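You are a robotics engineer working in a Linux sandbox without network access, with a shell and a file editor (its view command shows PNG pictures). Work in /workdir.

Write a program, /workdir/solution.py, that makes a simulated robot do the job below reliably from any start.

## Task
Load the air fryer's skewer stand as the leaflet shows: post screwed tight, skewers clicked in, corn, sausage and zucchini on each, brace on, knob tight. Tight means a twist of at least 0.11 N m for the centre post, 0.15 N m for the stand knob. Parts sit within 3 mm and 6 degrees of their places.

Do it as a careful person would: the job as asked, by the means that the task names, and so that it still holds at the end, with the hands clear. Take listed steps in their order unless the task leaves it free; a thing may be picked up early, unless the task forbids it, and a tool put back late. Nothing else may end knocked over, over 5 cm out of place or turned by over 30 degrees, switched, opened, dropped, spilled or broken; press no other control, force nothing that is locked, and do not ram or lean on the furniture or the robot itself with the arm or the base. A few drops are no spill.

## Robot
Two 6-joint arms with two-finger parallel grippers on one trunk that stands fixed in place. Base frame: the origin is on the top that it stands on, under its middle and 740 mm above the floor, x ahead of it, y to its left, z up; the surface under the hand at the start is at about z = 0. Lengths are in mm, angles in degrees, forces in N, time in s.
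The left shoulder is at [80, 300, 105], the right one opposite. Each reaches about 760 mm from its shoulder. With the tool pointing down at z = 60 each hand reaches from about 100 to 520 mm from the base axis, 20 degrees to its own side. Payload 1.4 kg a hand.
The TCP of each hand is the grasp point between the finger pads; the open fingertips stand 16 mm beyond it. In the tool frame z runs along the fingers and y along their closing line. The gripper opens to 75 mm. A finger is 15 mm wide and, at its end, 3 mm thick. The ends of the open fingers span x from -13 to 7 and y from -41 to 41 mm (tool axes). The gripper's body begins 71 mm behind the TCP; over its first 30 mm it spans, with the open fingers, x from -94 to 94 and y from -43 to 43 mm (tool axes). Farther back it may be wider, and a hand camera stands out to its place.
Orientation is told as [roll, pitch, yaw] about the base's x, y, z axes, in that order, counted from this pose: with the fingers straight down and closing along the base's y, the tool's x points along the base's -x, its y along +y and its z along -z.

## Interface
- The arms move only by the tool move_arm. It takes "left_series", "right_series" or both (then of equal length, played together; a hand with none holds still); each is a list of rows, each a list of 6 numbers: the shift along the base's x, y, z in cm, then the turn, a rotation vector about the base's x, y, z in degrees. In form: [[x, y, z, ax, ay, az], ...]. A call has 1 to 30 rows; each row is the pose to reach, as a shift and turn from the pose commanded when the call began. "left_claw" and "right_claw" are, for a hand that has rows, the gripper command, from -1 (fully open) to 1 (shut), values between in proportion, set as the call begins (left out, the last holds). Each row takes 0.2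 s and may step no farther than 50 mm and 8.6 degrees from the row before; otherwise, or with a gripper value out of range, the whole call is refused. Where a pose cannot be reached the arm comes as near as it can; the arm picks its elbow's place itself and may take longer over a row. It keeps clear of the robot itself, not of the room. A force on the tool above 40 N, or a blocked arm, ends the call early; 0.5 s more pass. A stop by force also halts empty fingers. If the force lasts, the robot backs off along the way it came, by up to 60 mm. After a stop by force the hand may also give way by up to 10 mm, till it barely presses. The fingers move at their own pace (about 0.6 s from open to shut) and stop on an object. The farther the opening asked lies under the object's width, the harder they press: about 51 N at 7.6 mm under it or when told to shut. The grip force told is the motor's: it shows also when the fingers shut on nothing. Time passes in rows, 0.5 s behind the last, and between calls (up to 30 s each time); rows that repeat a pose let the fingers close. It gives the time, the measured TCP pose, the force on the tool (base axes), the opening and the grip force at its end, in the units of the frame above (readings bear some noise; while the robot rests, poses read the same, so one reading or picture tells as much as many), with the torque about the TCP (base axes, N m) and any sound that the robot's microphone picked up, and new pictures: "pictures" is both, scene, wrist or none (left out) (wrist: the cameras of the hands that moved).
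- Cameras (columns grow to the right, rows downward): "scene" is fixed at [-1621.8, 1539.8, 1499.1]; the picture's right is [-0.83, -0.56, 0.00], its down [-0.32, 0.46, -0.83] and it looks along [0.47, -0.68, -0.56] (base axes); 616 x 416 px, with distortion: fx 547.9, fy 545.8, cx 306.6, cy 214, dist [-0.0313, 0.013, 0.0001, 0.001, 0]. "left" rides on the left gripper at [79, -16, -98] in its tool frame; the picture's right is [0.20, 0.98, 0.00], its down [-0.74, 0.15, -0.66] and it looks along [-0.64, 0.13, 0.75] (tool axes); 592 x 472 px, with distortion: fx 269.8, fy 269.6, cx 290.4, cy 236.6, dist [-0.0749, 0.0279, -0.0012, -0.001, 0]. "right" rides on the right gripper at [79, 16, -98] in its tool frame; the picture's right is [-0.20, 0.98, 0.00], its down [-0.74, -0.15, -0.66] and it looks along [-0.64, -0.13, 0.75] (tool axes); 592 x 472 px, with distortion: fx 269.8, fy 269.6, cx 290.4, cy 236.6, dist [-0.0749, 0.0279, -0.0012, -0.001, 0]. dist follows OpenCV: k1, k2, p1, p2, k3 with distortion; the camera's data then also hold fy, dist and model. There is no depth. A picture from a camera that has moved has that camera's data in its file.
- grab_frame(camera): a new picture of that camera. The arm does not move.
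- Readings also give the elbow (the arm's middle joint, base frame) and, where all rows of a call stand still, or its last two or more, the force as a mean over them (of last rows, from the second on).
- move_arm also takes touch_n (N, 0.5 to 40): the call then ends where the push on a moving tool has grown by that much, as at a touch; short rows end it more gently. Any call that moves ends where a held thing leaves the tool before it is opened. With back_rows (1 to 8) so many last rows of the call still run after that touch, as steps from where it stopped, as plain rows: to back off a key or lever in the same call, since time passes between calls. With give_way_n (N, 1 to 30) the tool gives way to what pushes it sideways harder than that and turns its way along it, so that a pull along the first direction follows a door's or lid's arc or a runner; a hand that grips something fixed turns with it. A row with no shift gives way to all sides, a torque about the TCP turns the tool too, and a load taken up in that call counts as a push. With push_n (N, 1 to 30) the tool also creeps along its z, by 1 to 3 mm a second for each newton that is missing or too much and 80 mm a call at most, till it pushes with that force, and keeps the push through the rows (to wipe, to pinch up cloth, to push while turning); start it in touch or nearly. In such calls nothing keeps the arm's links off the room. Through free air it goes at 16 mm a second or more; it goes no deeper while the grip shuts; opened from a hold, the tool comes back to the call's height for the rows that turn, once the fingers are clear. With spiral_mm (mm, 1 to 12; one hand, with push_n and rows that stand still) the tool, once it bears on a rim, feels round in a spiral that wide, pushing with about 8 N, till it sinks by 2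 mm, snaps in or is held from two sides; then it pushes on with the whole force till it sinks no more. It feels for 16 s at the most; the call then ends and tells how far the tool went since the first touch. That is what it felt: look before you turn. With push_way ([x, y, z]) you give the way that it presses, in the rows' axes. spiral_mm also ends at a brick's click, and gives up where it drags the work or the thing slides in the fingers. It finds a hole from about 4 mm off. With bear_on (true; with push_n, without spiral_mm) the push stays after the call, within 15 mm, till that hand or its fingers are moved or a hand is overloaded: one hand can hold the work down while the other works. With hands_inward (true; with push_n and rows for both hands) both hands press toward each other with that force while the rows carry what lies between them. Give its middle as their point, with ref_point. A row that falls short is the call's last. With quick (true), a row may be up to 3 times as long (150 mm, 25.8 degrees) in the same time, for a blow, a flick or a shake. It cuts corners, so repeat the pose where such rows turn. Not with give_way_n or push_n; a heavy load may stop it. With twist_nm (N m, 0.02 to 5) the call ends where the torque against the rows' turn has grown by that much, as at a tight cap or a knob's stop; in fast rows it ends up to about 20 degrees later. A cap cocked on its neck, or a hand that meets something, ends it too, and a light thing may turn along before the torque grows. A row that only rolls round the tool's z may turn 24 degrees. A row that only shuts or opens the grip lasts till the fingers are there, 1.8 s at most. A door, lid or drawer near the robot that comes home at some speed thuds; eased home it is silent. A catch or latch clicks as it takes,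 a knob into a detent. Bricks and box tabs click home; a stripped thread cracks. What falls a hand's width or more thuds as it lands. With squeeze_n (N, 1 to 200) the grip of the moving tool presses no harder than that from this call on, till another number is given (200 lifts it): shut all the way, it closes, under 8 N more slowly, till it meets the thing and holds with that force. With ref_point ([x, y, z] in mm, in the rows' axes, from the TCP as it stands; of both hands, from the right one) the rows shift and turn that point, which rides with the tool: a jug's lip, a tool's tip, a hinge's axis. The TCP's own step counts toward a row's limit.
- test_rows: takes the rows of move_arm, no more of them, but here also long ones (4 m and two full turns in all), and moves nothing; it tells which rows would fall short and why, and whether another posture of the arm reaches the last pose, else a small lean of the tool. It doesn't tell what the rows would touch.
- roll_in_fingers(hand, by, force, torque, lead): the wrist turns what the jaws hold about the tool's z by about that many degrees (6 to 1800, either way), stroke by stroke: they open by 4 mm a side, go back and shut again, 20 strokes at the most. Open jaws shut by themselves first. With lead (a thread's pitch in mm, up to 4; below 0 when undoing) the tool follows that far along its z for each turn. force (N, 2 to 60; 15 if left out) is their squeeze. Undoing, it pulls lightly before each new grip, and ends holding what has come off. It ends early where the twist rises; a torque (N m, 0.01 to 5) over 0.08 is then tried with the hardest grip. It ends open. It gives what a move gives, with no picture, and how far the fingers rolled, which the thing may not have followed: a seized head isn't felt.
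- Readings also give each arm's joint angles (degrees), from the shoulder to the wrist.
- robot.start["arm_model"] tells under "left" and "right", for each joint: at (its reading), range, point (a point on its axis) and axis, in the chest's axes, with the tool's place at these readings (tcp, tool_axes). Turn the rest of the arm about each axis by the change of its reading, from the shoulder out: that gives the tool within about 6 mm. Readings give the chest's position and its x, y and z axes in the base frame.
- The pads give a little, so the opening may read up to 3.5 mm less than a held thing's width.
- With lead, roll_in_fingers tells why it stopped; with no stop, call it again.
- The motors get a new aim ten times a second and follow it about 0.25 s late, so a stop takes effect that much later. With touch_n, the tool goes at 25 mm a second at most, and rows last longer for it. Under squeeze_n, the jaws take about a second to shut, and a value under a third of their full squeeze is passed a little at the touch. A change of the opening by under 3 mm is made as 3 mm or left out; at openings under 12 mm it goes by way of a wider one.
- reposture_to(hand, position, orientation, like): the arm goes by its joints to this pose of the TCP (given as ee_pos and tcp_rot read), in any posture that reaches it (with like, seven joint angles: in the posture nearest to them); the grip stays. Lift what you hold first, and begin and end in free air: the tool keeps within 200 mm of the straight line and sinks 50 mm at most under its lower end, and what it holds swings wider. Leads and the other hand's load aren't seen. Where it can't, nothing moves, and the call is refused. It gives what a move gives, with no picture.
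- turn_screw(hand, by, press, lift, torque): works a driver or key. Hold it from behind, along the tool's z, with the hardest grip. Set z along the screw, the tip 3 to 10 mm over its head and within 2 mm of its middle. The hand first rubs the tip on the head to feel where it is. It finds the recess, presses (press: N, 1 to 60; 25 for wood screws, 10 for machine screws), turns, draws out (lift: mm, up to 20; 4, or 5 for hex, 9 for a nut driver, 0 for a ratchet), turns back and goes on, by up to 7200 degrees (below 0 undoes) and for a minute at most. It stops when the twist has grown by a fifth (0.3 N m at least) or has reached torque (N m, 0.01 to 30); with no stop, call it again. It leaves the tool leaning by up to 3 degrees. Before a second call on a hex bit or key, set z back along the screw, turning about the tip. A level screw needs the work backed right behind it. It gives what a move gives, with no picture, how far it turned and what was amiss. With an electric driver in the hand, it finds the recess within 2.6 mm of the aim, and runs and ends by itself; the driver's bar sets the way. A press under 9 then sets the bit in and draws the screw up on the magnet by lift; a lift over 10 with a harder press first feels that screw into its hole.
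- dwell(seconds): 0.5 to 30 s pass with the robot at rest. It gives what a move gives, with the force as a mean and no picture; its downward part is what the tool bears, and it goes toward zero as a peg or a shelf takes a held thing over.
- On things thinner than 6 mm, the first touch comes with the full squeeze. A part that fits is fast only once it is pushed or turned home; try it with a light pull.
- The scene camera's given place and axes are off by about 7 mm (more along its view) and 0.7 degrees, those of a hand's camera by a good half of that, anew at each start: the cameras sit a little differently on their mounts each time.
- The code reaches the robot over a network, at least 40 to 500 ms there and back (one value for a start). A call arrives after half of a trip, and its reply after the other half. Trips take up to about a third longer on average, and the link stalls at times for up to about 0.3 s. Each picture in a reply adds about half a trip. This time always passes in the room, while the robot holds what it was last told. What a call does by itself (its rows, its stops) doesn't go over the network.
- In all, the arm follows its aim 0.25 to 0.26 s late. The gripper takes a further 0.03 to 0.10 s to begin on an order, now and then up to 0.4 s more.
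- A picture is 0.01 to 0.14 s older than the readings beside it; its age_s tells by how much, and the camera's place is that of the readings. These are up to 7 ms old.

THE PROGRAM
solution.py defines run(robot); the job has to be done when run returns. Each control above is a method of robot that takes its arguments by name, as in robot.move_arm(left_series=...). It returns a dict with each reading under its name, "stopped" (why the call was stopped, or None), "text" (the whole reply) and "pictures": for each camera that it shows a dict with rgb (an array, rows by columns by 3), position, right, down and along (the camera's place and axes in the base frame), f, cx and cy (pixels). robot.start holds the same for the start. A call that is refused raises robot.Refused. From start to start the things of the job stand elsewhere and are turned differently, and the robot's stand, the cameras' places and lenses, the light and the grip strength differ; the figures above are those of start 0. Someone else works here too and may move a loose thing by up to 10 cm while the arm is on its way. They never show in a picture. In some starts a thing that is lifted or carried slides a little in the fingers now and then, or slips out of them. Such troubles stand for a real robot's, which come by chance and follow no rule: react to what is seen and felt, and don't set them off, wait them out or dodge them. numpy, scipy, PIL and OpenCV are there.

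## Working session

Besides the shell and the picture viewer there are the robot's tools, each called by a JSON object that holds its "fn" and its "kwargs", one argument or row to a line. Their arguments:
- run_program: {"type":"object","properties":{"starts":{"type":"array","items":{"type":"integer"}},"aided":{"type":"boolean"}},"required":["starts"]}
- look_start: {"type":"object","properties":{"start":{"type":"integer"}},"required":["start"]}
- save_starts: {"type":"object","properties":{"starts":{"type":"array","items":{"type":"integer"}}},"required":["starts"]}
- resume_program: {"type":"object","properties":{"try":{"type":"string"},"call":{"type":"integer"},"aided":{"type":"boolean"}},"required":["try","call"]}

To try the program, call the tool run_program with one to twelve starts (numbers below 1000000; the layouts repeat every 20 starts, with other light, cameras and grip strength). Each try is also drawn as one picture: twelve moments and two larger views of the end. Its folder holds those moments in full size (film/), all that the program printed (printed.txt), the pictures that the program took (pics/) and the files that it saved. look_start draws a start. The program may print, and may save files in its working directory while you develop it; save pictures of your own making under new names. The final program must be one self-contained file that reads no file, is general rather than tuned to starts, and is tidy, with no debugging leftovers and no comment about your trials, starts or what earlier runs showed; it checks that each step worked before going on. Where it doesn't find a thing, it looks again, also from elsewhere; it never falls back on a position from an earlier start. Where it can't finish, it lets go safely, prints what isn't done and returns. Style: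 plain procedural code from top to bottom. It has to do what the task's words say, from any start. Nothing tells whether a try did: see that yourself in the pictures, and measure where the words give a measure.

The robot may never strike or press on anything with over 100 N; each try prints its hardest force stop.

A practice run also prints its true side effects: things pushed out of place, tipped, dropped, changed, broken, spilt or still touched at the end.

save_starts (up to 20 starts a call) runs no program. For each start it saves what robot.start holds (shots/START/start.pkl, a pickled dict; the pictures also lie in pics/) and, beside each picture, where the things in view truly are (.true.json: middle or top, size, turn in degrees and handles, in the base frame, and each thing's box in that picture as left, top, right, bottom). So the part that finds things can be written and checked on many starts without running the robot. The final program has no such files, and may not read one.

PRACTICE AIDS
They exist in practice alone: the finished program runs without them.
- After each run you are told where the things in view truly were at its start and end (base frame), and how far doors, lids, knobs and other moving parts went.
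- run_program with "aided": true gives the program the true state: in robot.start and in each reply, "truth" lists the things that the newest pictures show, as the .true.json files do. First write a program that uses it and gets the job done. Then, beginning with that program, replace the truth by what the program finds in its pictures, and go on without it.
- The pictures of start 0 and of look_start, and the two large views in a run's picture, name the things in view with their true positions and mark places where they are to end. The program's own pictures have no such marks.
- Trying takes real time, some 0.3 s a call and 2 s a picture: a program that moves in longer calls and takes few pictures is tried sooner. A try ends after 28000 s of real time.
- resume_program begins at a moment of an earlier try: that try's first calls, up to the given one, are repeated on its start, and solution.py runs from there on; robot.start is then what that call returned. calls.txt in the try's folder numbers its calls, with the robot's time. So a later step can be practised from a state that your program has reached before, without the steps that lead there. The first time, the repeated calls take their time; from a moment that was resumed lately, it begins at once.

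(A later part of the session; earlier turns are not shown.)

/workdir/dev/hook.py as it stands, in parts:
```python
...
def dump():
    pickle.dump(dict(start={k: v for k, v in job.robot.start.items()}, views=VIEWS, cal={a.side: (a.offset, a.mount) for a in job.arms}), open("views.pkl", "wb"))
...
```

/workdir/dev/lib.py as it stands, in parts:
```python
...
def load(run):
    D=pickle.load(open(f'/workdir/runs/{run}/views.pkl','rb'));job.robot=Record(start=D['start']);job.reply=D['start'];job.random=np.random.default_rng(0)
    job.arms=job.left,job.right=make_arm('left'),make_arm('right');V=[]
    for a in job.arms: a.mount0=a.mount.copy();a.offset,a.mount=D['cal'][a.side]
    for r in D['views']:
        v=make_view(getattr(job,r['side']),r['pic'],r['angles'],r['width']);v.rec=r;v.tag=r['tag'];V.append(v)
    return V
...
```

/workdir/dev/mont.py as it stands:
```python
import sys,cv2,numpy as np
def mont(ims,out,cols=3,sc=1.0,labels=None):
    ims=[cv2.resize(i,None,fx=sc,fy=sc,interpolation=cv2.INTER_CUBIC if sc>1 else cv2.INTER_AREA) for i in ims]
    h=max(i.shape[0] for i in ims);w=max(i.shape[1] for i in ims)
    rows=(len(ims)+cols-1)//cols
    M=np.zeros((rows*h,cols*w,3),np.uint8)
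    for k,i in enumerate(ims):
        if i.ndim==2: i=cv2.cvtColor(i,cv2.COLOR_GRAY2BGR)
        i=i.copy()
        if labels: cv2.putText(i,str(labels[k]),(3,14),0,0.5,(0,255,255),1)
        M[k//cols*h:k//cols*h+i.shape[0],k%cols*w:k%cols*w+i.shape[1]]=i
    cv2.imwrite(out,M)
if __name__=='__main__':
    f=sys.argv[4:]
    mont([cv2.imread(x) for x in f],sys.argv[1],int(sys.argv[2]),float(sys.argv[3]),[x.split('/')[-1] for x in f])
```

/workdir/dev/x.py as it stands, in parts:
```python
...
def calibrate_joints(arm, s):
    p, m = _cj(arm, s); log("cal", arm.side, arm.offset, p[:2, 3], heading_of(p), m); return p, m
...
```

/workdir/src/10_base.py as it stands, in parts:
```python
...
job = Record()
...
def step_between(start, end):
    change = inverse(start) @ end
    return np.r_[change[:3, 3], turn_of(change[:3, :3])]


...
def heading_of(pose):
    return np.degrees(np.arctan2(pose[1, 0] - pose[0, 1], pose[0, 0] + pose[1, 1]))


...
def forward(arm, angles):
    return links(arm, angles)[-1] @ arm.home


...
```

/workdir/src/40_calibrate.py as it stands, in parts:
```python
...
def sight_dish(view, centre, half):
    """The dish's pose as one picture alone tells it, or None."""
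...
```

View /tmp/m.png

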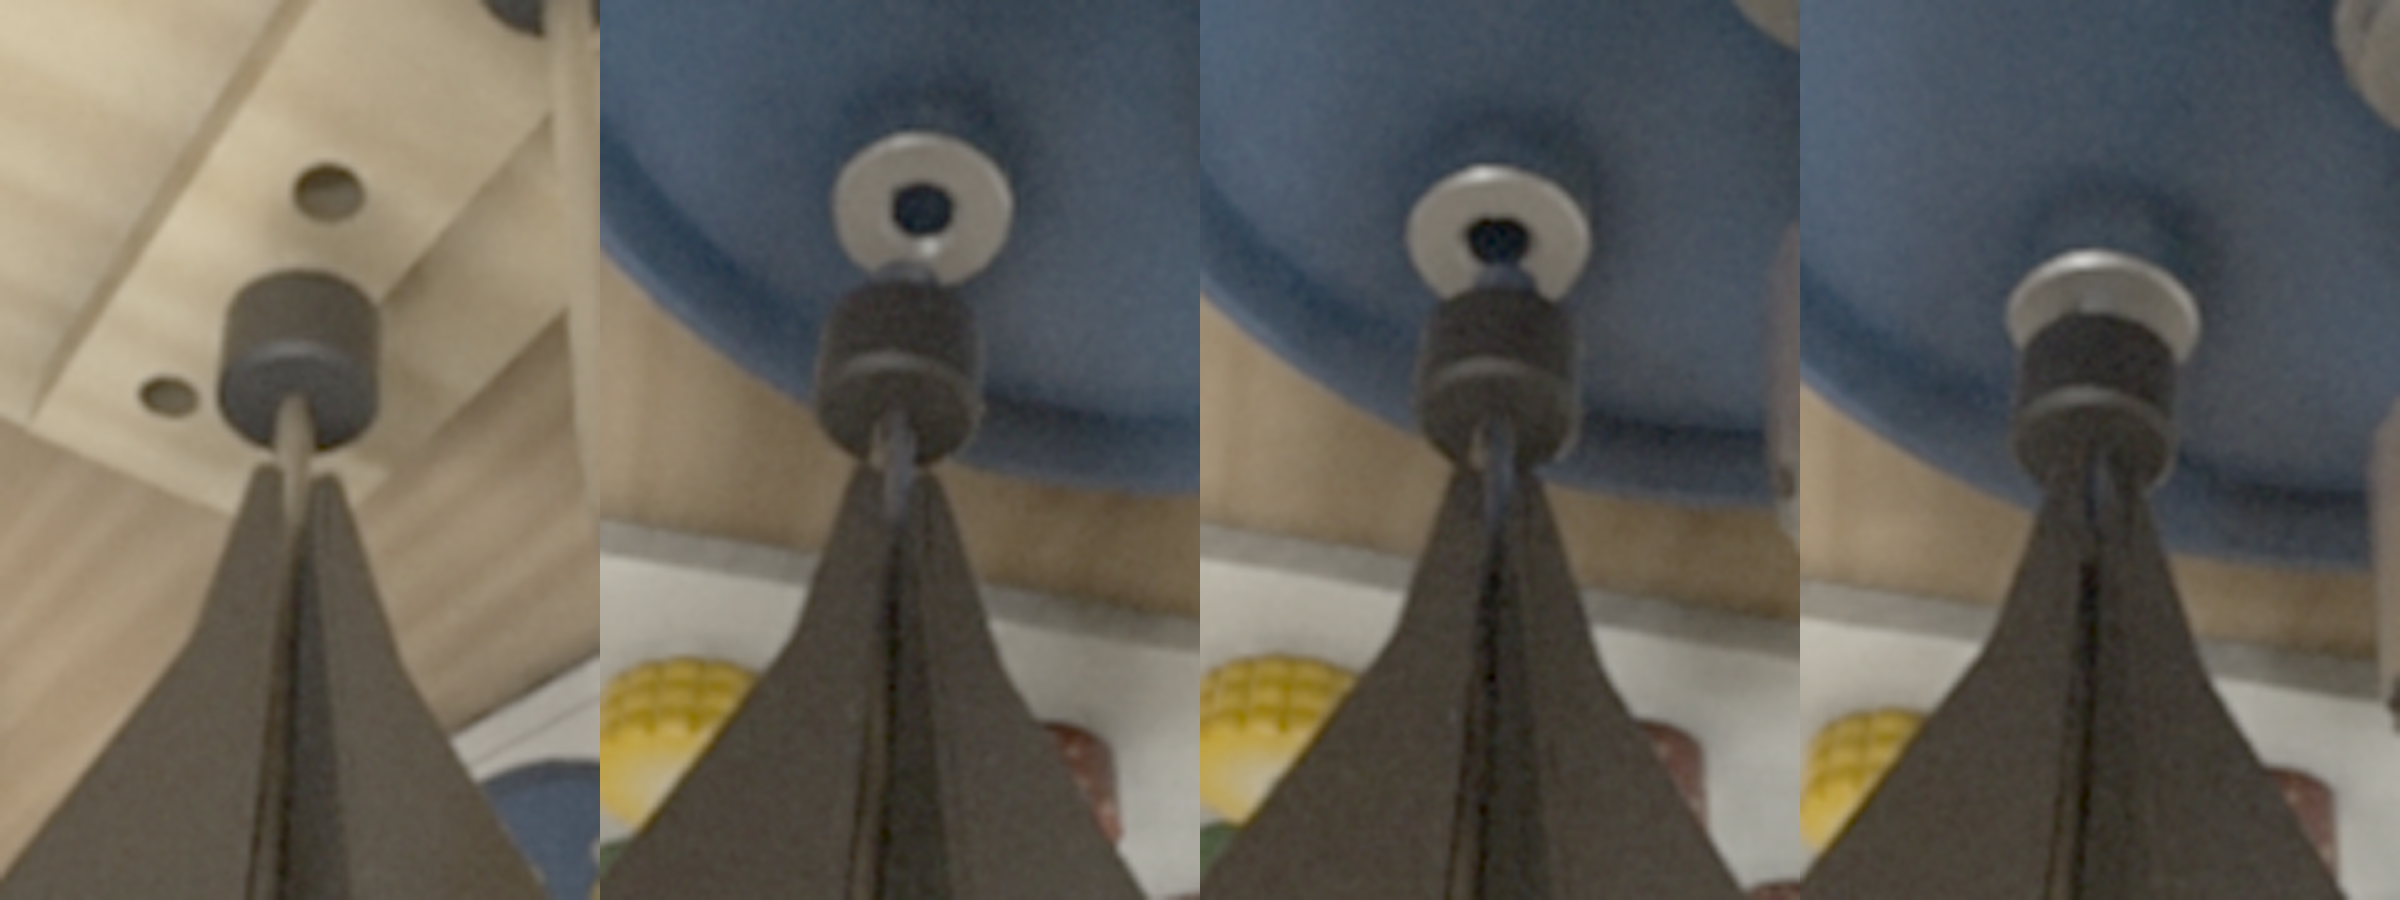

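```bash
cd /workdir; cat dev/e2.py | sed -n 1,80p; cat runs/009_start28/log.txt | cut -c1-200 | tail -42
```

```text
_cj = calibrate_joints
def calibrate_joints(arm, s):
    p, m = _cj(arm, s); log("cal", arm.side, arm.offset, p[:2, 3], heading_of(p), m); return p, m
def best_line(arm, kind, base, rise, width, without, tilts, held=False, slack=0, headings=range(0, 360, 10)):
    around = surroundings(arm, without); best = (-1e9,)
    for tilt in tilts:
        solids = hand_solids(arm, width)
        for h in headings:
            g = grip_pose(kind, h, tilt); r = rate_line(arm, base @ g, rise, solids, around, slack)
            if r > -1e8:
                r = min(r, 15) - 0.1 * tilt - 0.02 * abs(solve(arm, base @ g)[5])
                if r > best[0]: best = (r, h, tilt)
    return best
def setup(robot):
    TAG[0] = "cal"; prepare(robot)
    for arm in job.arms[::-1]:
        TAG[0] = "scan"
        for v in scan(arm, grid(175, 260, 0, step=25) + [290, arm.sign * 270, 15], 2): pass
        park(arm)
    job.things = [job.dish] + truth_things()
    TAG[0] = "cal2"; dishes = {}
    for arm in job.arms[::-1]:
        dishes[arm.side] = refine_calibration(arm)
        if arm is job.right: park(arm)
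    job.dish.pose = align_arms([dishes["left"], dishes["right"]])
    job.things = [job.dish] + truth_things()
    log("dish", job.dish.pose[:3, 3], heading_of(job.dish.pose), [a.offset for a in job.arms])
def pick(arm, thing, tilt, headings=range(0, 360, 10), look=45):
    G = GRIPS[thing.kind]; TAG[0] = thing.kind
    r, h, tilt = best_line(arm, thing.kind, thing.pose, look * UP, G.width + G.spare, [thing], [tilt], slack=10, headings=headings); log("pick", thing.kind, r, h, tilt)
    g = grip_pose(thing.kind, h, tilt)
    set_opening(arm, G.width + G.spare)
    assert travel(arm, solve(arm, shifted(thing.pose @ g, look * UP)), 4)
    v = take_view(arm); p0 = thing.pose.copy(); others = [t for t in job.things if t is not thing]
    s = search([v], [thing], grid(8, 8, 2, step=1.0), others=others); sh = fit([v], [thing], [3, 3, 1, .4, .4, 3], others=others); log("seen", s, sh, step_between(p0, thing.pose)); snap(v, [thing], "pre")
    goal = thing.pose @ g
    play(arm, straight(arm, tool_pose(arm), shifted(goal, 6 * UP), 8)); settle(arm, shifted(goal, 6 * UP))
    play(arm, wiggled(straight(arm, shifted(goal, 6 * UP), goal, 1.0), 1.6, 1.2) + [solve(arm, goal)])
    log("at grip", step_between(goal, tool_pose(arm)), state(arm))
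    v = take_view(arm); snap(v, [thing], "at")
    set_opening(arm, 0, G.squeeze); call("dwell", seconds=0.5); log("shut", step_between(goal, tool_pose(arm)), state(arm))
    arm.held, arm.grip = thing, inverse(tool_pose(arm)) @ thing.pose
    play(arm, wiggled(straight(arm, goal, shifted(goal, 14 * UP), 1.5), 1.2, 1.2) + straight(arm, shifted(goal, 14 * UP), shifted(goal, G.lift * UP), 6))
    log("lifted", step_between(goal, tool_pose(arm)), state(arm))
    v = take_view(arm); g0 = arm.grip.copy(); sh = measure_grip(arm, v); log("grip", sh, step_between(g0, arm.grip)); snap(v, [thing], "held")
def hover(arm, seat, depth, turns=range(0, 360, 10)):
    thing = arm.held; G = GRIPS[thing.kind]; solids = hand_solids(arm, G.width + 8); around = surroundings(arm); best = (-1e9,)
    for a in turns:
        tool = stepped(job.dish.pose @ seat, [0, 0, 0, 0, 0, a]) @ inverse(arm.grip)
        r = rate_line(arm, tool, (depth + 20) * UP, solids, around)
        if r > -1e8:
            r = min(r, 15) - 0.03 * abs(solve(arm, tool)[5])
            if r > best[0]: best = (r, a)
    log("place", best); seat = stepped(seat, [0, 0, 0, 0, 0, best[1]])
    top = lambda up: shifted(job.dish.pose @ seat, (depth + up) * UP) @ inverse(arm.grip)
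    assert travel(arm, solve(arm, top(16)), 5)
    for up in (16, 6):
        settle(arm, top(up)); v = take_view(arm); g0 = arm.grip.copy(); d0 = job.dish.pose.copy()
        a, b = measure_grip(arm, v), measure_stand(v)
        log("hover", a, b, "grip", step_between(g0, arm.grip), "dish", step_between(d0, job.dish.pose), "part", step_between(job.dish.pose @ seat, thing.pose)); snap(v, stand() + [thing], "hover")
    settle(arm, top(6)); log("settled", state(arm, job.dish.pose @ seat))
    return seat
def run(robot):
  try:
    t0 = time.time(); setup(robot); checkpoint("cal")
    arm = job.left; post = [t for t in job.things if t.kind == "post"][0]
    pick(arm, post, 10); checkpoint("picked")
    seat = hover(arm, frame([0, 0, 8]), 10); checkpoint("hover"); job.seat = seat
    ref = job.dish.pose @ seat; at = lambda z: shifted(ref, z * UP) @ inverse(arm.grip)
    for z0, z1 in ((16, 12), (12, 8), (8, 4), (4, 0), (0, -4)):
        play(arm, wiggled(straight(arm, at(z0), at(z1), .7), 1.5, 1.5) + [solve(arm, at(z1))]); log("down", z1, state(arm, ref))
    v = take_view(arm); g0 = arm.grip.copy(); a, b = measure_grip(arm, v), measure_stand(v); log("in", a, b, step_between(g0, arm.grip), step_between(job.dish.pose @ seat, post.pose)); snap(v, stand() + [post], "in")
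    checkpoint("in")
    log("end", time.time() - t0)
  finally:
    dump()
[377 c168] first 0.9135802469135802 dish [-0.32  0.37  0.8   0.17 -0.04 -0.17] 8.530834930660125
[383 c169] turn 0 part [ 1.29 -1.57  2.75 -0.84 -0.14  0.66] dq [ 0.25 -0.44  1.97 -1.69  0.79 -0.48] F [-4.2, 5.3, -0.7] T [-0.21, -0.31, 0.08] w 20.5 g 55.2 tau [ 0.02  0.03 -1.47 -1.3  -0.08 -0.27]
[397 c173] turn 1 part [ 1.7  -1.3   1.06 -0.76 -0.2   0.68] dq [ 0.23 -0.43  1.58 -1.21  0.74 -0.51] F [-4.3, 5.7, 0.1] T [-0.17, -0.06, 0.1] w 20.4 g 55.7 tau [ 0.1   0.14 -1.56 -1.58  0.06 -0.35]
[412 c177] turn 2 part [ 1.85 -1.7   0.03 -0.81  0.08  0.24] dq [ 0.11 -0.81  1.91 -1.49  0.68 -0.18] F [-0.4, 1.3, -0.4] T [-0.35, -0.47, 0.03] w 20.5 g 54.5 tau [ 0.21  0.4   0.14  0.24 -0.25  0.05]
[426 c181] turn 3 part [ 1.94 -2.2  -0.36 -0.59  0.03  1.88] dq [-0.05 -0.54  1.41 -0.81  0.36 -2.  ] F [-2.8, 2.5, -0.1] T [-0.03, -0.26, 0.29] w 20.5 g 54.7 tau [-0.    0.1  -0.75 -0.72 -0.08 -0.39]
[426 c181] CHECKPOINT snug call 181
[426 c182] snug 0.9316770186335404 dish [-1.65 -1.73 -0.17 -0.1   0.24 -1.85] 6.677866133258572
[428 c183] more part [ 0.78 -1.34 -0.31 -0.5   0.13  2.31] dq [ 0.05 -0.46  1.3  -0.79  0.22 -2.32] F [-4.6, 3.2, -0.9] T [-0.05, -0.25, 0.31] w 20.4 g 55.2 tau [-0.38 -0.21 -1.34 -1.11  0.13 -0.5 ]
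[428 c184] more part [ 0.76 -1.38 -0.2  -0.57  0.06  2.61] dq [ 0.1  -0.42  1.26 -0.73  0.3  -2.58] F [-3.2, 2.2, 0.6] T [-0.03, -0.25, 0.45] w 20.4 g 55.0 tau [-0.04  0.35 -0.58 -0.73  0.   -0.57]
[428 c185] more 0.9382716049382716 dish [-0.27 -0.03  0.03 -0.03  0.05  0.02] 6.698342629079324
[430 c186] more part [ 0.56 -0.98 -0.24 -0.54  0.1   3.19] dq [ 0.13 -0.46  1.31 -0.68  0.22 -3.13] F [-4.8, 3.9, 0.4] T [-0.06, -0.24, 0.51] w 20.4 g 54.9 tau [-0.08  0.27 -1.18 -1.28  0.08 -0.72]
[431 c187] more part [ 0.47 -0.87 -0.23 -0.47  0.06  3.21] dq [ 0.11 -0.37  1.18 -0.57  0.19 -3.16] F [-4.8, 3.0, -0.2] T [-0.1, -0.19, 0.53] w 20.4 g 55.7 tau [-0.27  0.06 -1.15 -1.09  0.24 -0.73]
[431 c188] more 0.9382716049382716 dish [ 0.22  0.21 -0.04 -0.02 -0.02 -1.02] 5.677451683256244
[432 c189] more part [-0.2  -0.4  -0.09 -0.41  0.28  3.23] dq [ 0.1  -0.52  1.42 -0.81  0.02 -3.18] F [-0.3, 0.8, -0.2] T [-0.07, -0.19, 0.51] w 20.4 g 54.8 tau [ 0.6   0.08 -0.09 -0.03 -0.17 -0.49]
[433 c190] more part [-0.72 -0.08 -0.28 -0.43  0.29  3.23] dq [ 0.18 -0.51  1.37 -0.8   0.03 -3.11] F [-3.5, 4.1, -0.5] T [-0.11, -0.25, 0.55] w 20.5 g 55.0 tau [ 0.42 -0.01 -1.21 -1.08 -0.08 -0.72]
[433 c191] more 0.9375 dish [ 0.98  1.01 -0.1  -0.03  0.07 -3.4 ] 2.2811297586233654
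[434 c192] more part [-0.61 -0.23 -0.39 -0.39  0.6   3.4 ] dq [-0.03 -0.79  1.75 -1.02 -0.21 -3.51] F [-4.1, 4.3, 0.1] T [-0.19, -0.22, 0.54] w 20.6 g 54.9 tau [ 0.28  0.25 -1.14 -1.16  0.06 -0.74]
[435 c193] more part [-0.7   0.14 -0.38 -0.28  0.64  3.62] dq [-0.07 -0.75  1.69 -0.89 -0.33 -3.77] F [-2.3, 3.3, -0.7] T [-0.15, -0.25, 0.55] w 20.6 g 55.0 tau [ 0.62 -0.04 -0.89 -0.72 -0.12 -0.66]
[435 c194] more 0.8303030303030303 dish [ 1.23  0.65  0.09  0.22  0.01 -3.8 ] -1.5184405490846589
[437 c195]   !! move_arm None {'left_mean force': [0.7, -0.45, 0.26], 'left hand out of reach, approached as far as the arm can': "row 1 (row 1: the arm can't take that pose from this posture; short b
[437 c195] open part [ 0.4  -0.51 -0.08 -0.15  0.36  7.84] dq [-0.06 -0.7   1.7  -0.78 -0.35 -4.19] F [0.7, -0.7, 0.4] T [0.02, 0.01, 0.05] w 31.6 g 0.1 tau [ 0.1   0.14  0.32  0.22 -0.04 -0.01]
[437 c196] end 0.06535947712418301 dish [-1.3  -0.69 -2.54  0.08 -0.52 -2.01] -3.5480713364372582
```

```bash
cd /workdir; sed -n '/^def run/,$p' runs/009_start28/solution.py | cut -c1-260; sed -n '/^def run/,$p' runs/008_start28/solution.py | cut -c1-260; cat runs/008_start28/log.txt | cut -c1-220 | tail -30; cat runs/007_start28/log.txt | cut -c1-220 | tail -30
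```

```text
def run(robot):
  try:
    restore(robot, "/workdir/runs/007_start28/ck_in.pkl"); NC[0] = 167
    arm = job.left; post = arm.held; G = GRIPS["post"]; arm.command = read_pose(arm)
    seat = job.seat
    def at(a, z): return stepped(job.dish.pose @ seat, [0, 0, z, 0, 0, a]) @ inverse(arm.grip)
    def swing(a0, a1, z): 
        n = int(abs(a1 - a0) / 6) + 1
        return [solve(arm, at(a, z), .5) for a in np.linspace(a0, a1, n + 1)[1:]]
    def look(name):
        v = take_view(arm); d0 = job.dish.pose.copy(); b = measure_stand(v); log(name, b, "dish", step_between(d0, job.dish.pose), heading_of(job.dish.pose)); snap(v, stand(), name)
    def st(a): return state(arm, stepped(job.dish.pose @ seat, [0, 0, 0, 0, 0, a])) + f" tau {jtorque(arm)}"
    a = 60; z = 2; look("first")
    for k in range(9):
        tight = False
        for a1 in (range(a - 20, -61, -20) if k > 4 else (-60,)):
            play(arm, swing(a, a1, z - 5)); a = a1; log("turn", k, st(a))
            if abs((commanded(arm) - read_angles(arm))[5]) > 1.6: tight = True; break
        if tight: break
        set_opening(arm, 32)
        play(arm, swing(a, 60, z) + fading(solve(arm, at(60, z)), 6)); a = 60
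        set_opening(arm, 0)
    checkpoint("snug"); look("snug")
    for k in range(8):
        play(arm, swing(a, a - 2, z - 5)); a -= 2; log("more", st(a))
        if k % 2: look("more")
    set_opening(arm, 32); log("open", st(a)); look("end")
    play(arm, fading(solve(arm, at(a, z)))); trust_reading(arm); set_opening(arm, 0); q = read_angles(arm)
    for F in (0, 10, 20, 40, 60, 0):
        play(arm, wiggled([q + deflection(arm, q, -F * UP, (tool_pose(arm))[:3, 3])] * 8, 2.3, 1.5) + [q + deflection(arm, q, -F * UP, (tool_pose(arm))[:3, 3])] * 3); log("push", F, st(a))
    look("end"); checkpoint("tight")
  finally:
    dump()
def run(robot):
  try:
    restore(robot, "/workdir/runs/007_start28/ck_in.pkl")
    arm = job.left; post = arm.held; G = GRIPS["post"]
    seat = job.seat
    log(read_angles(arm))
    def at(a, z): return stepped(job.dish.pose @ seat, [0, 0, z, 0, 0, a]) @ inverse(arm.grip)
    log([(a, solve(arm, at(a, 5)) is not None) for a in range(-150, 151, 15)])
    def swing(a0, a1, z): 
        n = int(abs(a1 - a0) / 6) + 1
        return [solve(arm, at(a, z), .5) for a in np.linspace(a0, a1, n + 1)[1:]]
    def look(name):
        v = take_view(arm); d0 = job.dish.pose.copy(); b = measure_stand(v); log(name, b, "dish", step_between(d0, job.dish.pose), heading_of(job.dish.pose)); snap(v, stand(), name)
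    a = 0; z = 4.8
    for k in range(9):
        for a1 in (range(a - 30, -61, -30) if k == 0 or k > 3 else (-60,)):
            play(arm, swing(a, a1, z - 8)); a = a1; log("turn", k, state(arm, stepped(job.dish.pose @ seat, [0, 0, 0, 0, 0, a])))
        z = (tool_pose(arm) @ arm.grip)[2, 3] - 8
        if k % 2 == 0: look("turned")
        play(arm, fading(solve(arm, at(a, z)), 6))
        set_opening(arm, 32); log("open", state(arm, job.dish.pose @ seat))
        play(arm, swing(a, 60, 4) + fading(solve(arm, at(60, 4)), 10)); a = 60; z = 4; trust_reading(arm)
        set_opening(arm, 0); log("shut", state(arm, job.dish.pose @ seat))
    look("end")
  finally:
    dump()
[282 c123] turned 0.9202453987730062 dish [-0.11 -0.16  0.19 -0.04 -0.03 -0.05] 8.335860039018005
[286 c125] open part [ -0.4    2.02   3.86   0.16   0.72 -59.94] dq [ 0.14 -0.63  0.93 -1.01 -0.1   0.1 ] F [0.5, 0.5, -0.9] T [0.0, -0.03, -0.01] w 32.5 g 0.0
[295 c128] shut part [-1.66  2.52  4.32  0.7   0.13 59.71] dq [ 0.01 -0.03  0.05 -0.53 -0.27  0.2 ] F [0.3, -0.7, -0.3] T [0.08, -0.02, -0.03] w 20.5 g 54.6
[297 c129] turn 5 part [-0.14  1.81  4.11  0.15  0.03  0.89] dq [ 0.11  0.24  1.5  -1.94 -0.18 -0.77] F [1.9, -2.6, 4.5] T [0.16, -0.04, 0.05] w 20.5 g 55.2
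[299 c130] turn 5 part [-0.53  0.98  4.15 -0.09 -0.1   0.97] dq [ 0.13  0.46  1.18 -1.48 -0.13 -0.84] F [2.6, -3.3, 5.0] T [0.16, -0.01, 0.08] w 20.5 g 55.2
[301 c131] turn 5 part [-0.35  0.43  3.9  -0.35 -0.29  1.08] dq [ 0.3   0.55  0.98 -1.13  0.2  -0.84] F [0.0, 0.7, 3.2] T [0.11, 0.02, 0.07] w 20.5 g 55.0
[303 c132] turn 5 part [-0.06  0.66  3.76 -0.27 -0.63  1.09] dq [ 0.44  0.59  0.89 -0.91  0.46 -0.7 ] F [-1.7, 1.9, -0.2] T [0.25, 0.17, 0.09] w 20.5 g 55.0
[306 c134] open part [  0.19   2.03   4.39   0.06   0.44 -59.61] dq [ 0.25 -0.37  0.6  -0.64 -0.04 -0.15] F [1.0, -0.6, 0.4] T [0.05, -0.04, 0.03] w 32.5 g 0.0
[316 c137] shut part [-2.03  1.92  4.21  0.58  0.04 59.89] dq [-0.04 -0.    0.02 -0.49 -0.28  0.17] F [0.0, -0.3, 0.2] T [0.12, -0.01, 0.01] w 20.5 g 54.9
[317 c138] turn 6 part [-0.39  2.66  4.02  0.15  0.03  0.79] dq [ 0.13  0.45  1.17 -1.81 -0.16 -0.65] F [0.6, -1.8, 4.8] T [0.22, -0.11, 0.08] w 20.5 g 55.1
[319 c139] turn 6 part [-1.06  2.55  3.85  0.08  0.15  0.88] dq [ 0.26  0.35  1.26 -1.77 -0.1  -0.6 ] F [1.5, -1.3, 4.5] T [0.17, -0.09, 0.06] w 20.5 g 55.0
[321 c140] turn 6 part [-1.15  1.31  3.6  -0.24 -0.12  0.89] dq [ 0.35  0.51  0.97 -1.28  0.14 -0.57] F [-0.2, 0.1, 3.3] T [0.13, -0.05, 0.08] w 20.5 g 54.7
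[323 c141] turn 6 part [-0.57  0.65  3.46 -0.27 -0.63  1.19] dq [ 0.47  0.7   0.66 -0.78  0.46 -0.77] F [-3.5, 4.6, 0.6] T [0.12, 0.21, 0.09] w 20.5 g 55.0
[323 c142] turned 0.9202453987730062 dish [-0.14  0.05 -0.18  0.06  0.02  0.04] 8.376840396112632
[327 c144] open part [ -0.26   2.1    3.96   0.14   0.42 -59.75] dq [ 0.17 -0.24  0.39 -0.55 -0.11 -0.08] F [-1.2, 1.7, -1.7] T [0.01, -0.04, -0.01] w 31.5 g 0.0
[336 c147] shut part [-1.17  3.03  4.02  0.8  -0.22 60.01] dq [-0.02 -0.03  0.04 -0.63 -0.46  0.07] F [-1.2, 0.9, 0.5] T [0.06, 0.0, 0.01] w 20.5 g 55.0
[338 c148] turn 7 part [ 0.4   1.71  3.41 -0.08 -0.23  0.55] dq [ 0.08  0.6   0.8  -1.25 -0.25 -0.44] F [0.2, 0.5, 2.2] T [0.3, 0.02, 0.08] w 20.5 g 54.7
[340 c149] turn 7 part [-0.24  1.37  3.54 -0.28 -0.17  0.51] dq [ 0.25  0.66  0.73 -1.1   0.09 -0.28] F [2.3, -2.2, 4.2] T [0.09, -0.1, 0.1] w 20.5 g 54.6
[342 c150] turn 7 part [-0.31  0.45  3.28 -0.37 -0.35  0.94] dq [ 0.31  0.63  0.73 -0.91  0.24 -0.69] F [-3.0, 4.3, -0.9] T [0.13, 0.05, 0.07] w 20.5 g 55.2
[344 c151] turn 7 part [ 0.64  0.39  3.05 -0.29 -0.92  1.06] dq [ 0.45  0.81  0.41 -0.4   0.6  -0.69] F [-0.4, 0.2, 1.6] T [0.21, 0.17, 0.09] w 20.5 g 55.1
[347 c153] open part [  0.37   1.6    3.68   0.03   0.15 -59.91] dq [ 0.21 -0.07  0.2  -0.3  -0.01  0.12] F [-2.1, 1.9, -1.8] T [-0.02, 0.0, 0.02] w 32.5 g 0.0
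[356 c156] shut part [-2.31  2.18  3.49  0.43  0.14 59.73] dq [-0.    0.06 -0.16 -0.33 -0.14  0.18] F [-1.9, 2.1, 0.3] T [0.08, -0.05, 0.0] w 20.6 g 55.2
[358 c157] turn 8 part [-0.92  2.67  3.19  0.2   0.18  0.65] dq [ 0.13  0.34  1.13 -1.77 -0.03 -0.53] F [2.7, -3.2, 6.0] T [0.1, 0.03, 0.1] w 20.6 g 54.6
[360 c158] turn 8 part [-1.93  2.49  3.21  0.07  0.32  0.72] dq [ 0.25  0.32  1.16 -1.78  0.03 -0.48] F [0.8, -2.3, 4.2] T [0.2, -0.14, 0.07] w 20.6 g 54.7
[362 c159] turn 8 part [-1.8   1.43  3.26 -0.22  0.03  1.03] dq [ 0.36  0.45  0.98 -1.38  0.12 -0.7 ] F [1.7, -1.5, 4.6] T [0.1, 0.03, 0.13] w 20.6 g 55.1
[364 c160] turn 8 part [-1.    1.03  2.84 -0.27 -0.56  1.43] dq [ 0.53  0.66  0.57 -0.69  0.41 -0.95] F [0.0, 0.8, 3.1] T [0.15, 0.15, 0.05] w 20.6 g 55.3
[364 c161] turned 0.9207317073170732 dish [-0.05 -0.2  -0.01 -0.04 -0.02 -0.07] 8.308342623662206
[368 c163] open part [  0.28   3.62   3.28   0.46   0.51 -59.66] dq [ 0.2  -0.29  0.48 -0.68 -0.42 -0.13] F [1.3, -1.4, 0.0] T [0.05, -0.02, -0.01] w 31.6 g 0.1
[377 c166] shut part [-1.27  2.99  4.32  0.65 -0.07 60.24] dq [ 0.03  0.01  0.04 -0.45 -0.35  0.01] F [0.1, -1.1, 0.4] T [0.05, -0.03, 0.02] w 20.5 g 54.8
[377 c167] end 0.88125 dish [ 1.76  2.62  0.4   0.2  -0.36  0.07] 8.380530436529206
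[35 c14] cal left [-0.    0.67 -0.74  0.44  0.09 -3.56] [296.12 -13.72] 10.081040114967944 [3.51 3.63 1.32 2.46 1.32]
[60 c25] cal right [ 0.    0.5  -0.24  3.12  3.6  -0.02] [286.31 -21.25] 9.83729916507357 [6.24 6.87 5.51 6.07 5.43]
[65 c27] cal right [-0.   -1.55  0.84  2.74  3.87  0.24] [287.23 -22.01] 9.626854089827674 [ 6.38  9.52  1.16  3.86 11.65  0.91]
[67 c29] cal right [-0.   -1.46  0.82  2.78  3.78  0.13] [286.7  -21.97] 9.738346002757767 [ 6.16  8.98  2.11  3.71 11.58  1.18  1.94]
[70 c31] cal right [-0.   -1.54  0.72  2.98  3.85  0.11] [286.44 -22.19] 9.761063839512843 [ 6.89  9.93  1.53  4.5  11.82  0.97  2.42  1.86]
[108 c49] cal right [-0.    0.72 -0.39  3.09  3.67  0.07] [287.6  -20.88] 9.73638266057125 [5.86 6.62 5.15 5.71 5.18 4.55 5.15 5.73 3.54 2.98 4.18 4.2 ]
[130 c60] cal left [-0.    0.49 -0.33  0.05  0.16 -3.53] [296.88 -14.34] 10.0443737045729 [2.9  5.01 0.9  1.85 1.25 3.64 1.98 1.69 1.61 2.82]
[130 c60] dish [288.45 -21.57   0.  ] 9.562956028102757 [array([ 1.52,  0.49, -0.33,  0.05,  0.16, -3.53]), array([-0.17,  0.72, -0.39,  3.09,  3.67,  0.07])]
[130 c60] CHECKPOINT cal call 60
[130 c60] pick post 13.775002872148553 320 10
[137 c63] seen 0.3814438136784105 0.5341614906832298 [ 0.07  3.56 -0.05  0.22  0.36  0.  ]
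[152 c68] at grip [-2.1   1.04 -2.91 -0.23 -0.49 -0.12] dq [ 0.07  0.15  0.54 -0.17 -0.08 -0.08] F [1.0, -0.7, 0.7] T [0.06, 0.0, 0.07] w 38.0 g 0.1
[154 c71] shut [-2.37  0.23 -2.77 -0.23 -0.59 -0.12] dq [-0.06  0.23  0.42 -0.02 -0.08 -0.21] F [2.7, -0.2, 1.6] T [0.03, 0.07, -0.02] w 20.5 g 54.7
[158 c72] lifted [ -3.68  -1.33 -25.04   0.27   0.59   0.06] dq [-0.14 -0.38 -1.04  0.79  0.09 -0.04] F [-2.0, 1.0, -3.0] T [-0.05, -0.03, -0.02] w 20.5 g 55.0
[158 c73] grip 0.6013986013986014 [-0.8   0.48  3.11 -0.76 -0.69 -0.22]
[158 c73] CHECKPOINT picked call 73
[158 c73] place (np.float64(14.953334258039385), 330)
[172 c78] hover 0.6099290780141844 0.8924731182795699 grip [ 3.23 -1.31 -3.41 -0.04 -0.82 -0.69] dish [ 0.54  1.13  0.71 -0.13  0.22 -1.02] part [ 3.3  -3.29 20.87  0.27 -1.01  0.37]
[182 c82] hover 0.6170212765957447 0.8913043478260869 grip [ 0.59 -0.22 -0.81  0.07  0.02 -0.09] dish [ 0.79  0.59 -0.32 -0.06  0.    0.21] part [ 0.7  -1.11 15.25  0.1  -0.01 -0.06]
[193 c85] settled part [-0.63 -0.76 17.16 -0.04 -0.03 -0.08] dq [-0.04  0.03  0.04 -0.05  0.   -0.01] F [-1.3, 2.3, -0.8] T [-0.04, -0.01, 0.0] w 20.4 g 54.9
[193 c85] CHECKPOINT hover call 85
[195 c86] down 12 part [ 0.02  0.38 12.96 -0.12  0.03  0.01] dq [ 0.13  0.11  0.06 -0.12  0.13  0.1 ] F [-0.1, -1.0, -0.3] T [0.02, -0.01, -0.02] w 20.4 g 54.7
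[197 c87] down 8 part [ 0.97 -0.33  9.46 -0.32 -0.08  0.19] dq [ 0.19  0.09  0.2  -0.05  0.22 -0.04] F [-1.8, 2.3, -1.8] T [0.03, 0.0, 0.03] w 20.4 g 55.1
[199 c88] down 4 part [ 1.33 -1.15  6.75 -0.45 -0.1  -0.13] dq [ 0.17  0.03  0.58 -0.28  0.37  0.24] F [-0.2, -1.4, -0.1] T [0.02, 0.02, 0.02] w 20.4 g 54.6
[202 c89] down 0 part [ 0.62 -1.55  4.97 -0.49 -0.33  0.19] dq [ 0.02  0.43  0.5  -0.38  0.2  -0.21] F [0.3, -0.3, 1.9] T [0.14, 0.07, -0.01] w 20.4 g 55.2
[204 c90] down -4 part [ 1.07 -1.77  4.69 -0.66 -0.57  0.08] dq [ 0.03  0.74  0.88 -0.77  0.23 -0.1 ] F [1.2, -0.9, 3.0] T [0.21, 0.1, -0.04] w 20.4 g 54.9
[204 c91] in 0.7007299270072993 0.8918918918918919 [-1.4   0.95 -0.43  0.89  1.32  0.08] [-0.17 -0.11  4.87  0.21  0.7   0.22]
[204 c91] CHECKPOINT in call 91
[204 c91] end 203.61041378974915
```

```bash
cd /workdir; python3 - <<'E'
import pickle,numpy as np
D=pickle.load(open('runs/007_start28/views.pkl','rb'))
m=D['start']['arm_model']['left']
for k in m: print(k,m[k])
print([k for k in D['start']])
E
grep -n "out of reach" runs/009_start28/log.txt | cut -c1-900
```

```text
at [0.49, 25.29, 0.0, 76.56, 79.18, 89.69, 0.66]
range [[-148.0, 173.0], [-88.0, 118.0], [0.0, 0.0], [2.0, 175.0], [-88.0, 88.0], [2.0, 178.0], [-118.0, 118.0]]
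point [[60.0, 300.0, -40.9], [80.0, 299.8, 0.0], [80.0, 299.8, 0.0], [192.8, 298.8, 238.7], [444.9, 296.7, 247.2], [483.0, 296.4, 172.5], [442.9, 296.5, 137.9]]
axis [[0.0, 0.0, -1.0], [0.0086, 1.0, 0.0], [0.0, 0.0, 0.0], [0.0086, 1.0, 0.0], [0.0086, 1.0, 0.0], [0.9998, -0.0086, -0.0179], [0.018, 0.0053, 0.9998]]
slides [False, False, False, False, False, False, False]
tcp [396.5, 295.7, 7.7]
tool_axes [[-0.9998, -0.0029, 0.018], [-0.003, 1.0, -0.0052], [-0.018, -0.0053, -0.9998]]
['stopped', 'text', 'clock', 'left_ee_pos', 'left_tcp_rot', 'left_wrist_force', 'left_ft_torque', 'left_gripper_width', 'left_gripper_force', 'left_joint angles', 'left_elbow', 'right_ee_pos', 'right_tcp_rot', 'right_wrist_force', 'right_ft_torque', 'right_gripper_width', 'right_gripper_force', 'right_joint angles', 'right_elbow', 'chest position', 'chest axes', 'truth', 'pictures', 'arm_model']
20:[437 c195]   !! move_arm None {'left_mean force': [0.7, -0.45, 0.26], 'left hand out of reach, approached as far as the arm can': "row 1 (row 1: the arm can't take that pose from this posture; short by 0.0 mm and 4.0 degrees)", 'right_mean force': [-0.05, -0.12, 0.05], "left joints allow a turn about the tool's z of": [30.0, -200.0]} []
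```

```bash
cd /workdir; cat > dev/u8.py <<'E'
exec(open('/workdir/dev/lib.py').read())
run=sys.argv[1]
V=load(run)
for arm in job.arms:
    S=[]
    print(arm.side,'mount change',step_between(arm.mount0,arm.mount), 'tool frame', arm.mount[:3,3]-arm.mount0[:3,3])
    for v in V:
        if v.arm is arm and v.tag in('cal','cal2'):
            d=sight_dish(v,np.array([300.,0,0]),260)
            if d is not None: S.append((v.angles,inverse(v.pose)@d))
    pickle.dump(S,open(f'/tmp/S_{run}_{arm.side}.pkl','wb'))
    arm.offset[0]=0
    dish,m=calibrate_joints(arm,S)
    print(arm.offset,dish[:2,3],heading_of(dish))
    for a,s in S:
        st=step_between(dish,forward(arm,a+arm.offset)@arm.mount@s);st[5]=(st[5]+60)%120-60
        print(a.round(0),np.linalg.norm(s[:3,3]).round(),st)
E
python3 dev/u8.py 007_start28; ls runs
```

```text
left mount change [ 2.49 -0.41  0.83 -0.02  0.09  0.22] tool frame [0.27 2.48 0.9 ]
[-0.    0.49 -0.32  0.05  0.17 -3.54] [296.89 -14.33] 10.037617624673711
[39. 19. 75. 75. 71. 99.] 306.0 [-1.47  0.57 -0.81 -0.44  0.81 -0.37]
[  9. -39. 122.  58.  54.  80.] 405.0 [ 0.82  3.02 -2.14 -0.08  0.1   0.41]
[ 57.  -3.  92.  77.  94. -83.] 339.0 [-0.12 -0.13 -0.08 -0.11  0.21 -0.23]
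[ 25. -15.  98.  82.  42.  68.] 454.0 [ 0.35  0.68 -1.09 -0.22  0.47  0.32]
[60. -7. 83. 73. 96. 99.] 404.0 [ 0.76  0.    0.36 -0.03  0.21  0.14]
[ 54.  27.  85.  67.  85. -70.] 191.0 [-2.19 -1.5   0.16 -0.17  0.64 -0.3 ]
[ 48.  13.  97.  54.  78. -35.] 212.0 [ 0.69 -0.74  0.38 -0.25  0.49  0.27]
[53. 21. 95. 53. 89.  3.] 183.0 [-0.86 -1.01  0.36 -0.09  0.31 -0.  ]
[53. 27. 79. 70. 92. 37.] 211.0 [ 0.45  0.97 -0.08  0.05  0.37 -0.05]
[ 61.  24.  87.  67. 109.  86.] 195.0 [-0.8  -0.14  1.7   0.13  0.22 -0.12]
right mount change [-3.39 -0.07 -2.79  0.22  0.29 -0.04] tool frame [ 2.53 -2.93 -2.06]
[ 0.    0.72 -0.39  3.09  3.67  0.08] [287.62 -20.85] 9.72895264996408
[ 13. -12. 111.  57.  56. 103.] 344.0 [ 0.9  -0.77  0.32  0.56  1.42 -0.02]
[28. -0. 86. 69. 73. 87.] 350.0 [-0.04  0.82 -0.04  0.58  1.61  0.12]
[-12. -15.  56.  82.  40.  96.] 621.0 [ 0.77 -0.55 -2.05  0.3   1.23  0.18]
[-1. -1. 99. 83. 50. 99.] 372.0 [-1.1  -0.29 -0.26  0.28  1.41  0.09]
[-47. -34. 108.  75.  43. 108.] 534.0 [-0.56 -1.79 -1.66  0.04  1.27  0.11]
[ -3. -42. 120.  62.  47.  85.] 419.0 [-1.07  0.37 -0.15  0.42  1.13  0.41]
[ -7. -16. 115.  79.  48.  53.] 372.0 [-0.63 -1.88 -0.37  0.34  1.28 -0.09]
[  6. -42. 101.  68.  63. 104.] 493.0 [-0.14  1.21 -1.43  0.56  1.42  0.25]
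[49. 21. 94. 61. 91. 73.] 184.0 [-0.23  0.41  0.39  0.3   0.89 -0.14]
[ 56.   8. 105.  51.  99.  39.] 211.0 [ 0.79  0.92  1.79  0.38  0.74 -0.18]
[ 52.  20.  89.  64.  84. -34.] 209.0 [ 0.62 -0.37  0.2   0.51  1.04 -0.43]
[ 43.  19.  95.  62.  67. -83.] 195.0 [ 0.44  0.29  1.24  0.45  1.06 -0.52]
002_start8
003_start0
003_start8
004_start11
004_start3
004_start5
005_start22
006_start22
007_start28
008_start28
009_start28
010_start28
```

```bash
cd /workdir; python3 dev/u8.py 006_start22; python3 dev/u8.py 005_start22 | head -0; ls runs/003_start0 runs/003_start8 | head -30; ls /tmp/S_*
```

```text
left mount change [-4.71  0.33 -1.55 -0.17 -0.09  0.22] tool frame [-0.21 -4.77 -1.38]
[-0.    0.85 -1.72 -2.19  0.99 -2.96] [315.12 -76.88] -4.990682599559102
[29.  0. 84. 77. 62. 95.] 411.0 [-2.3  -1.12 -0.02 -0.3   0.18 -0.03]
[ 60.   1.  84.  75.  88. -94.] 362.0 [-0.08 -1.08  0.43 -0.32 -0.26 -0.  ]
[ 68. -45. 100.  70.  97. 105.] 560.0 [-9.78 -0.06 -4.2   0.35 -0.71 -0.64]
[ 23. -30. 120.  62.  47.  56.] 441.0 [-0.61  0.71 -0.06 -0.31  0.09 -0.18]
[ 60.  -7.  82.  74.  97. 100.] 426.0 [ 0.75  1.24 -0.42 -0.28 -0.08  0.39]
[40. -3. 46. 84. 61. 85.] 608.0 [ 0.23  2.34 -3.04 -0.38 -0.16  0.01]
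[ 41. -30. 120.  28.  74. 106.] 440.0 [-0.28 -0.5   0.51 -0.19 -0.3  -0.06]
[  50.  -14.  110.   53.   97. -108.] 387.0 [ 0.59 -0.41  0.23  0.12 -0.05  0.07]
[ 61.  24.  48.  81. 109. -75.] 399.0 [ 0.24  0.51 -0.95 -0.18 -0.07  0.2 ]
right mount change [-1.36  1.64 -9.    0.17 -0.03 -0.15] tool frame [ 4.86 -0.4  -7.86]
[ 0.   -0.61  0.54  2.73  0.69  0.79] [286.06 -80.4 ] -4.823356755084155
[  9.   1. 102.  74.  42.  50.] 345.0 [ 0.01 -0.51  1.62 -0.1   0.52 -0.29]
[ 30. -39. 106.  65.  88. 107.] 429.0 [ 2.84 -0.68 -0.33  0.32 -0.09 -0.01]
[  29.  -19.  106.   83.   75. -101.] 345.0 [ 0.02  0.57  0.85  0.18  0.17 -0.02]
[ -3. -36. 123.  71.  45.  95.] 394.0 [ 0.54 -0.12 -0.57  0.05  0.2  -0.18]
[-14.  -7. 110.  62.  52.  92.] 369.0 [-0.37 -0.75 -0.43  0.    0.18 -0.08]
[ 14. -17. 108.  75.  70.  56.] 336.0 [-0.67  0.46  0.89  0.3   0.11  0.31]
[ 24. -15.  83.  60.  58.  85.] 484.0 [2.42 1.14 0.84 0.39 0.5  0.04]
[-7. -2. 81. 83. 46. 68.] 452.0 [-0.07 -0.1  -0.79 -0.    0.13  0.12]
[ -8. -14. 110.  80.  48.  61.] 371.0 [-0.55 -0.38  0.42 -0.06  0.12 -0.07]
[ -5. -26. 115.  64.  46.  46.] 371.0 [-0.    0.93 -0.58  0.13  0.04  0.22]
runs/003_start0:
calls.txt
film
film.png
log.pkl
pics
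printed.txt
solution.py

runs/003_start8:
calls.txt
film
film.png
log.pkl
pics
printed.txt
solution.py
/tmp/S_005_start22_left.pkl
/tmp/S_005_start22_right.pkl
/tmp/S_006_start22_left.pkl
/tmp/S_006_start22_right.pkl
/tmp/S_007_start28_left.pkl
/tmp/S_007_start28_right.pklTraceback (most recent call last):
  File "/workdir/dev/u8.py", line 13, in <module>
    dish,m=calibrate_joints(arm,S)
           ~~~~~~~~~~~~~~~~^^^^^^^
  File "SRC", line 789, in calibrate_joints
IndexError: list index out of range
Exception ignored on flushing sys.stdout:
BrokenPipeError: [Errno 32] Broken pipe
```

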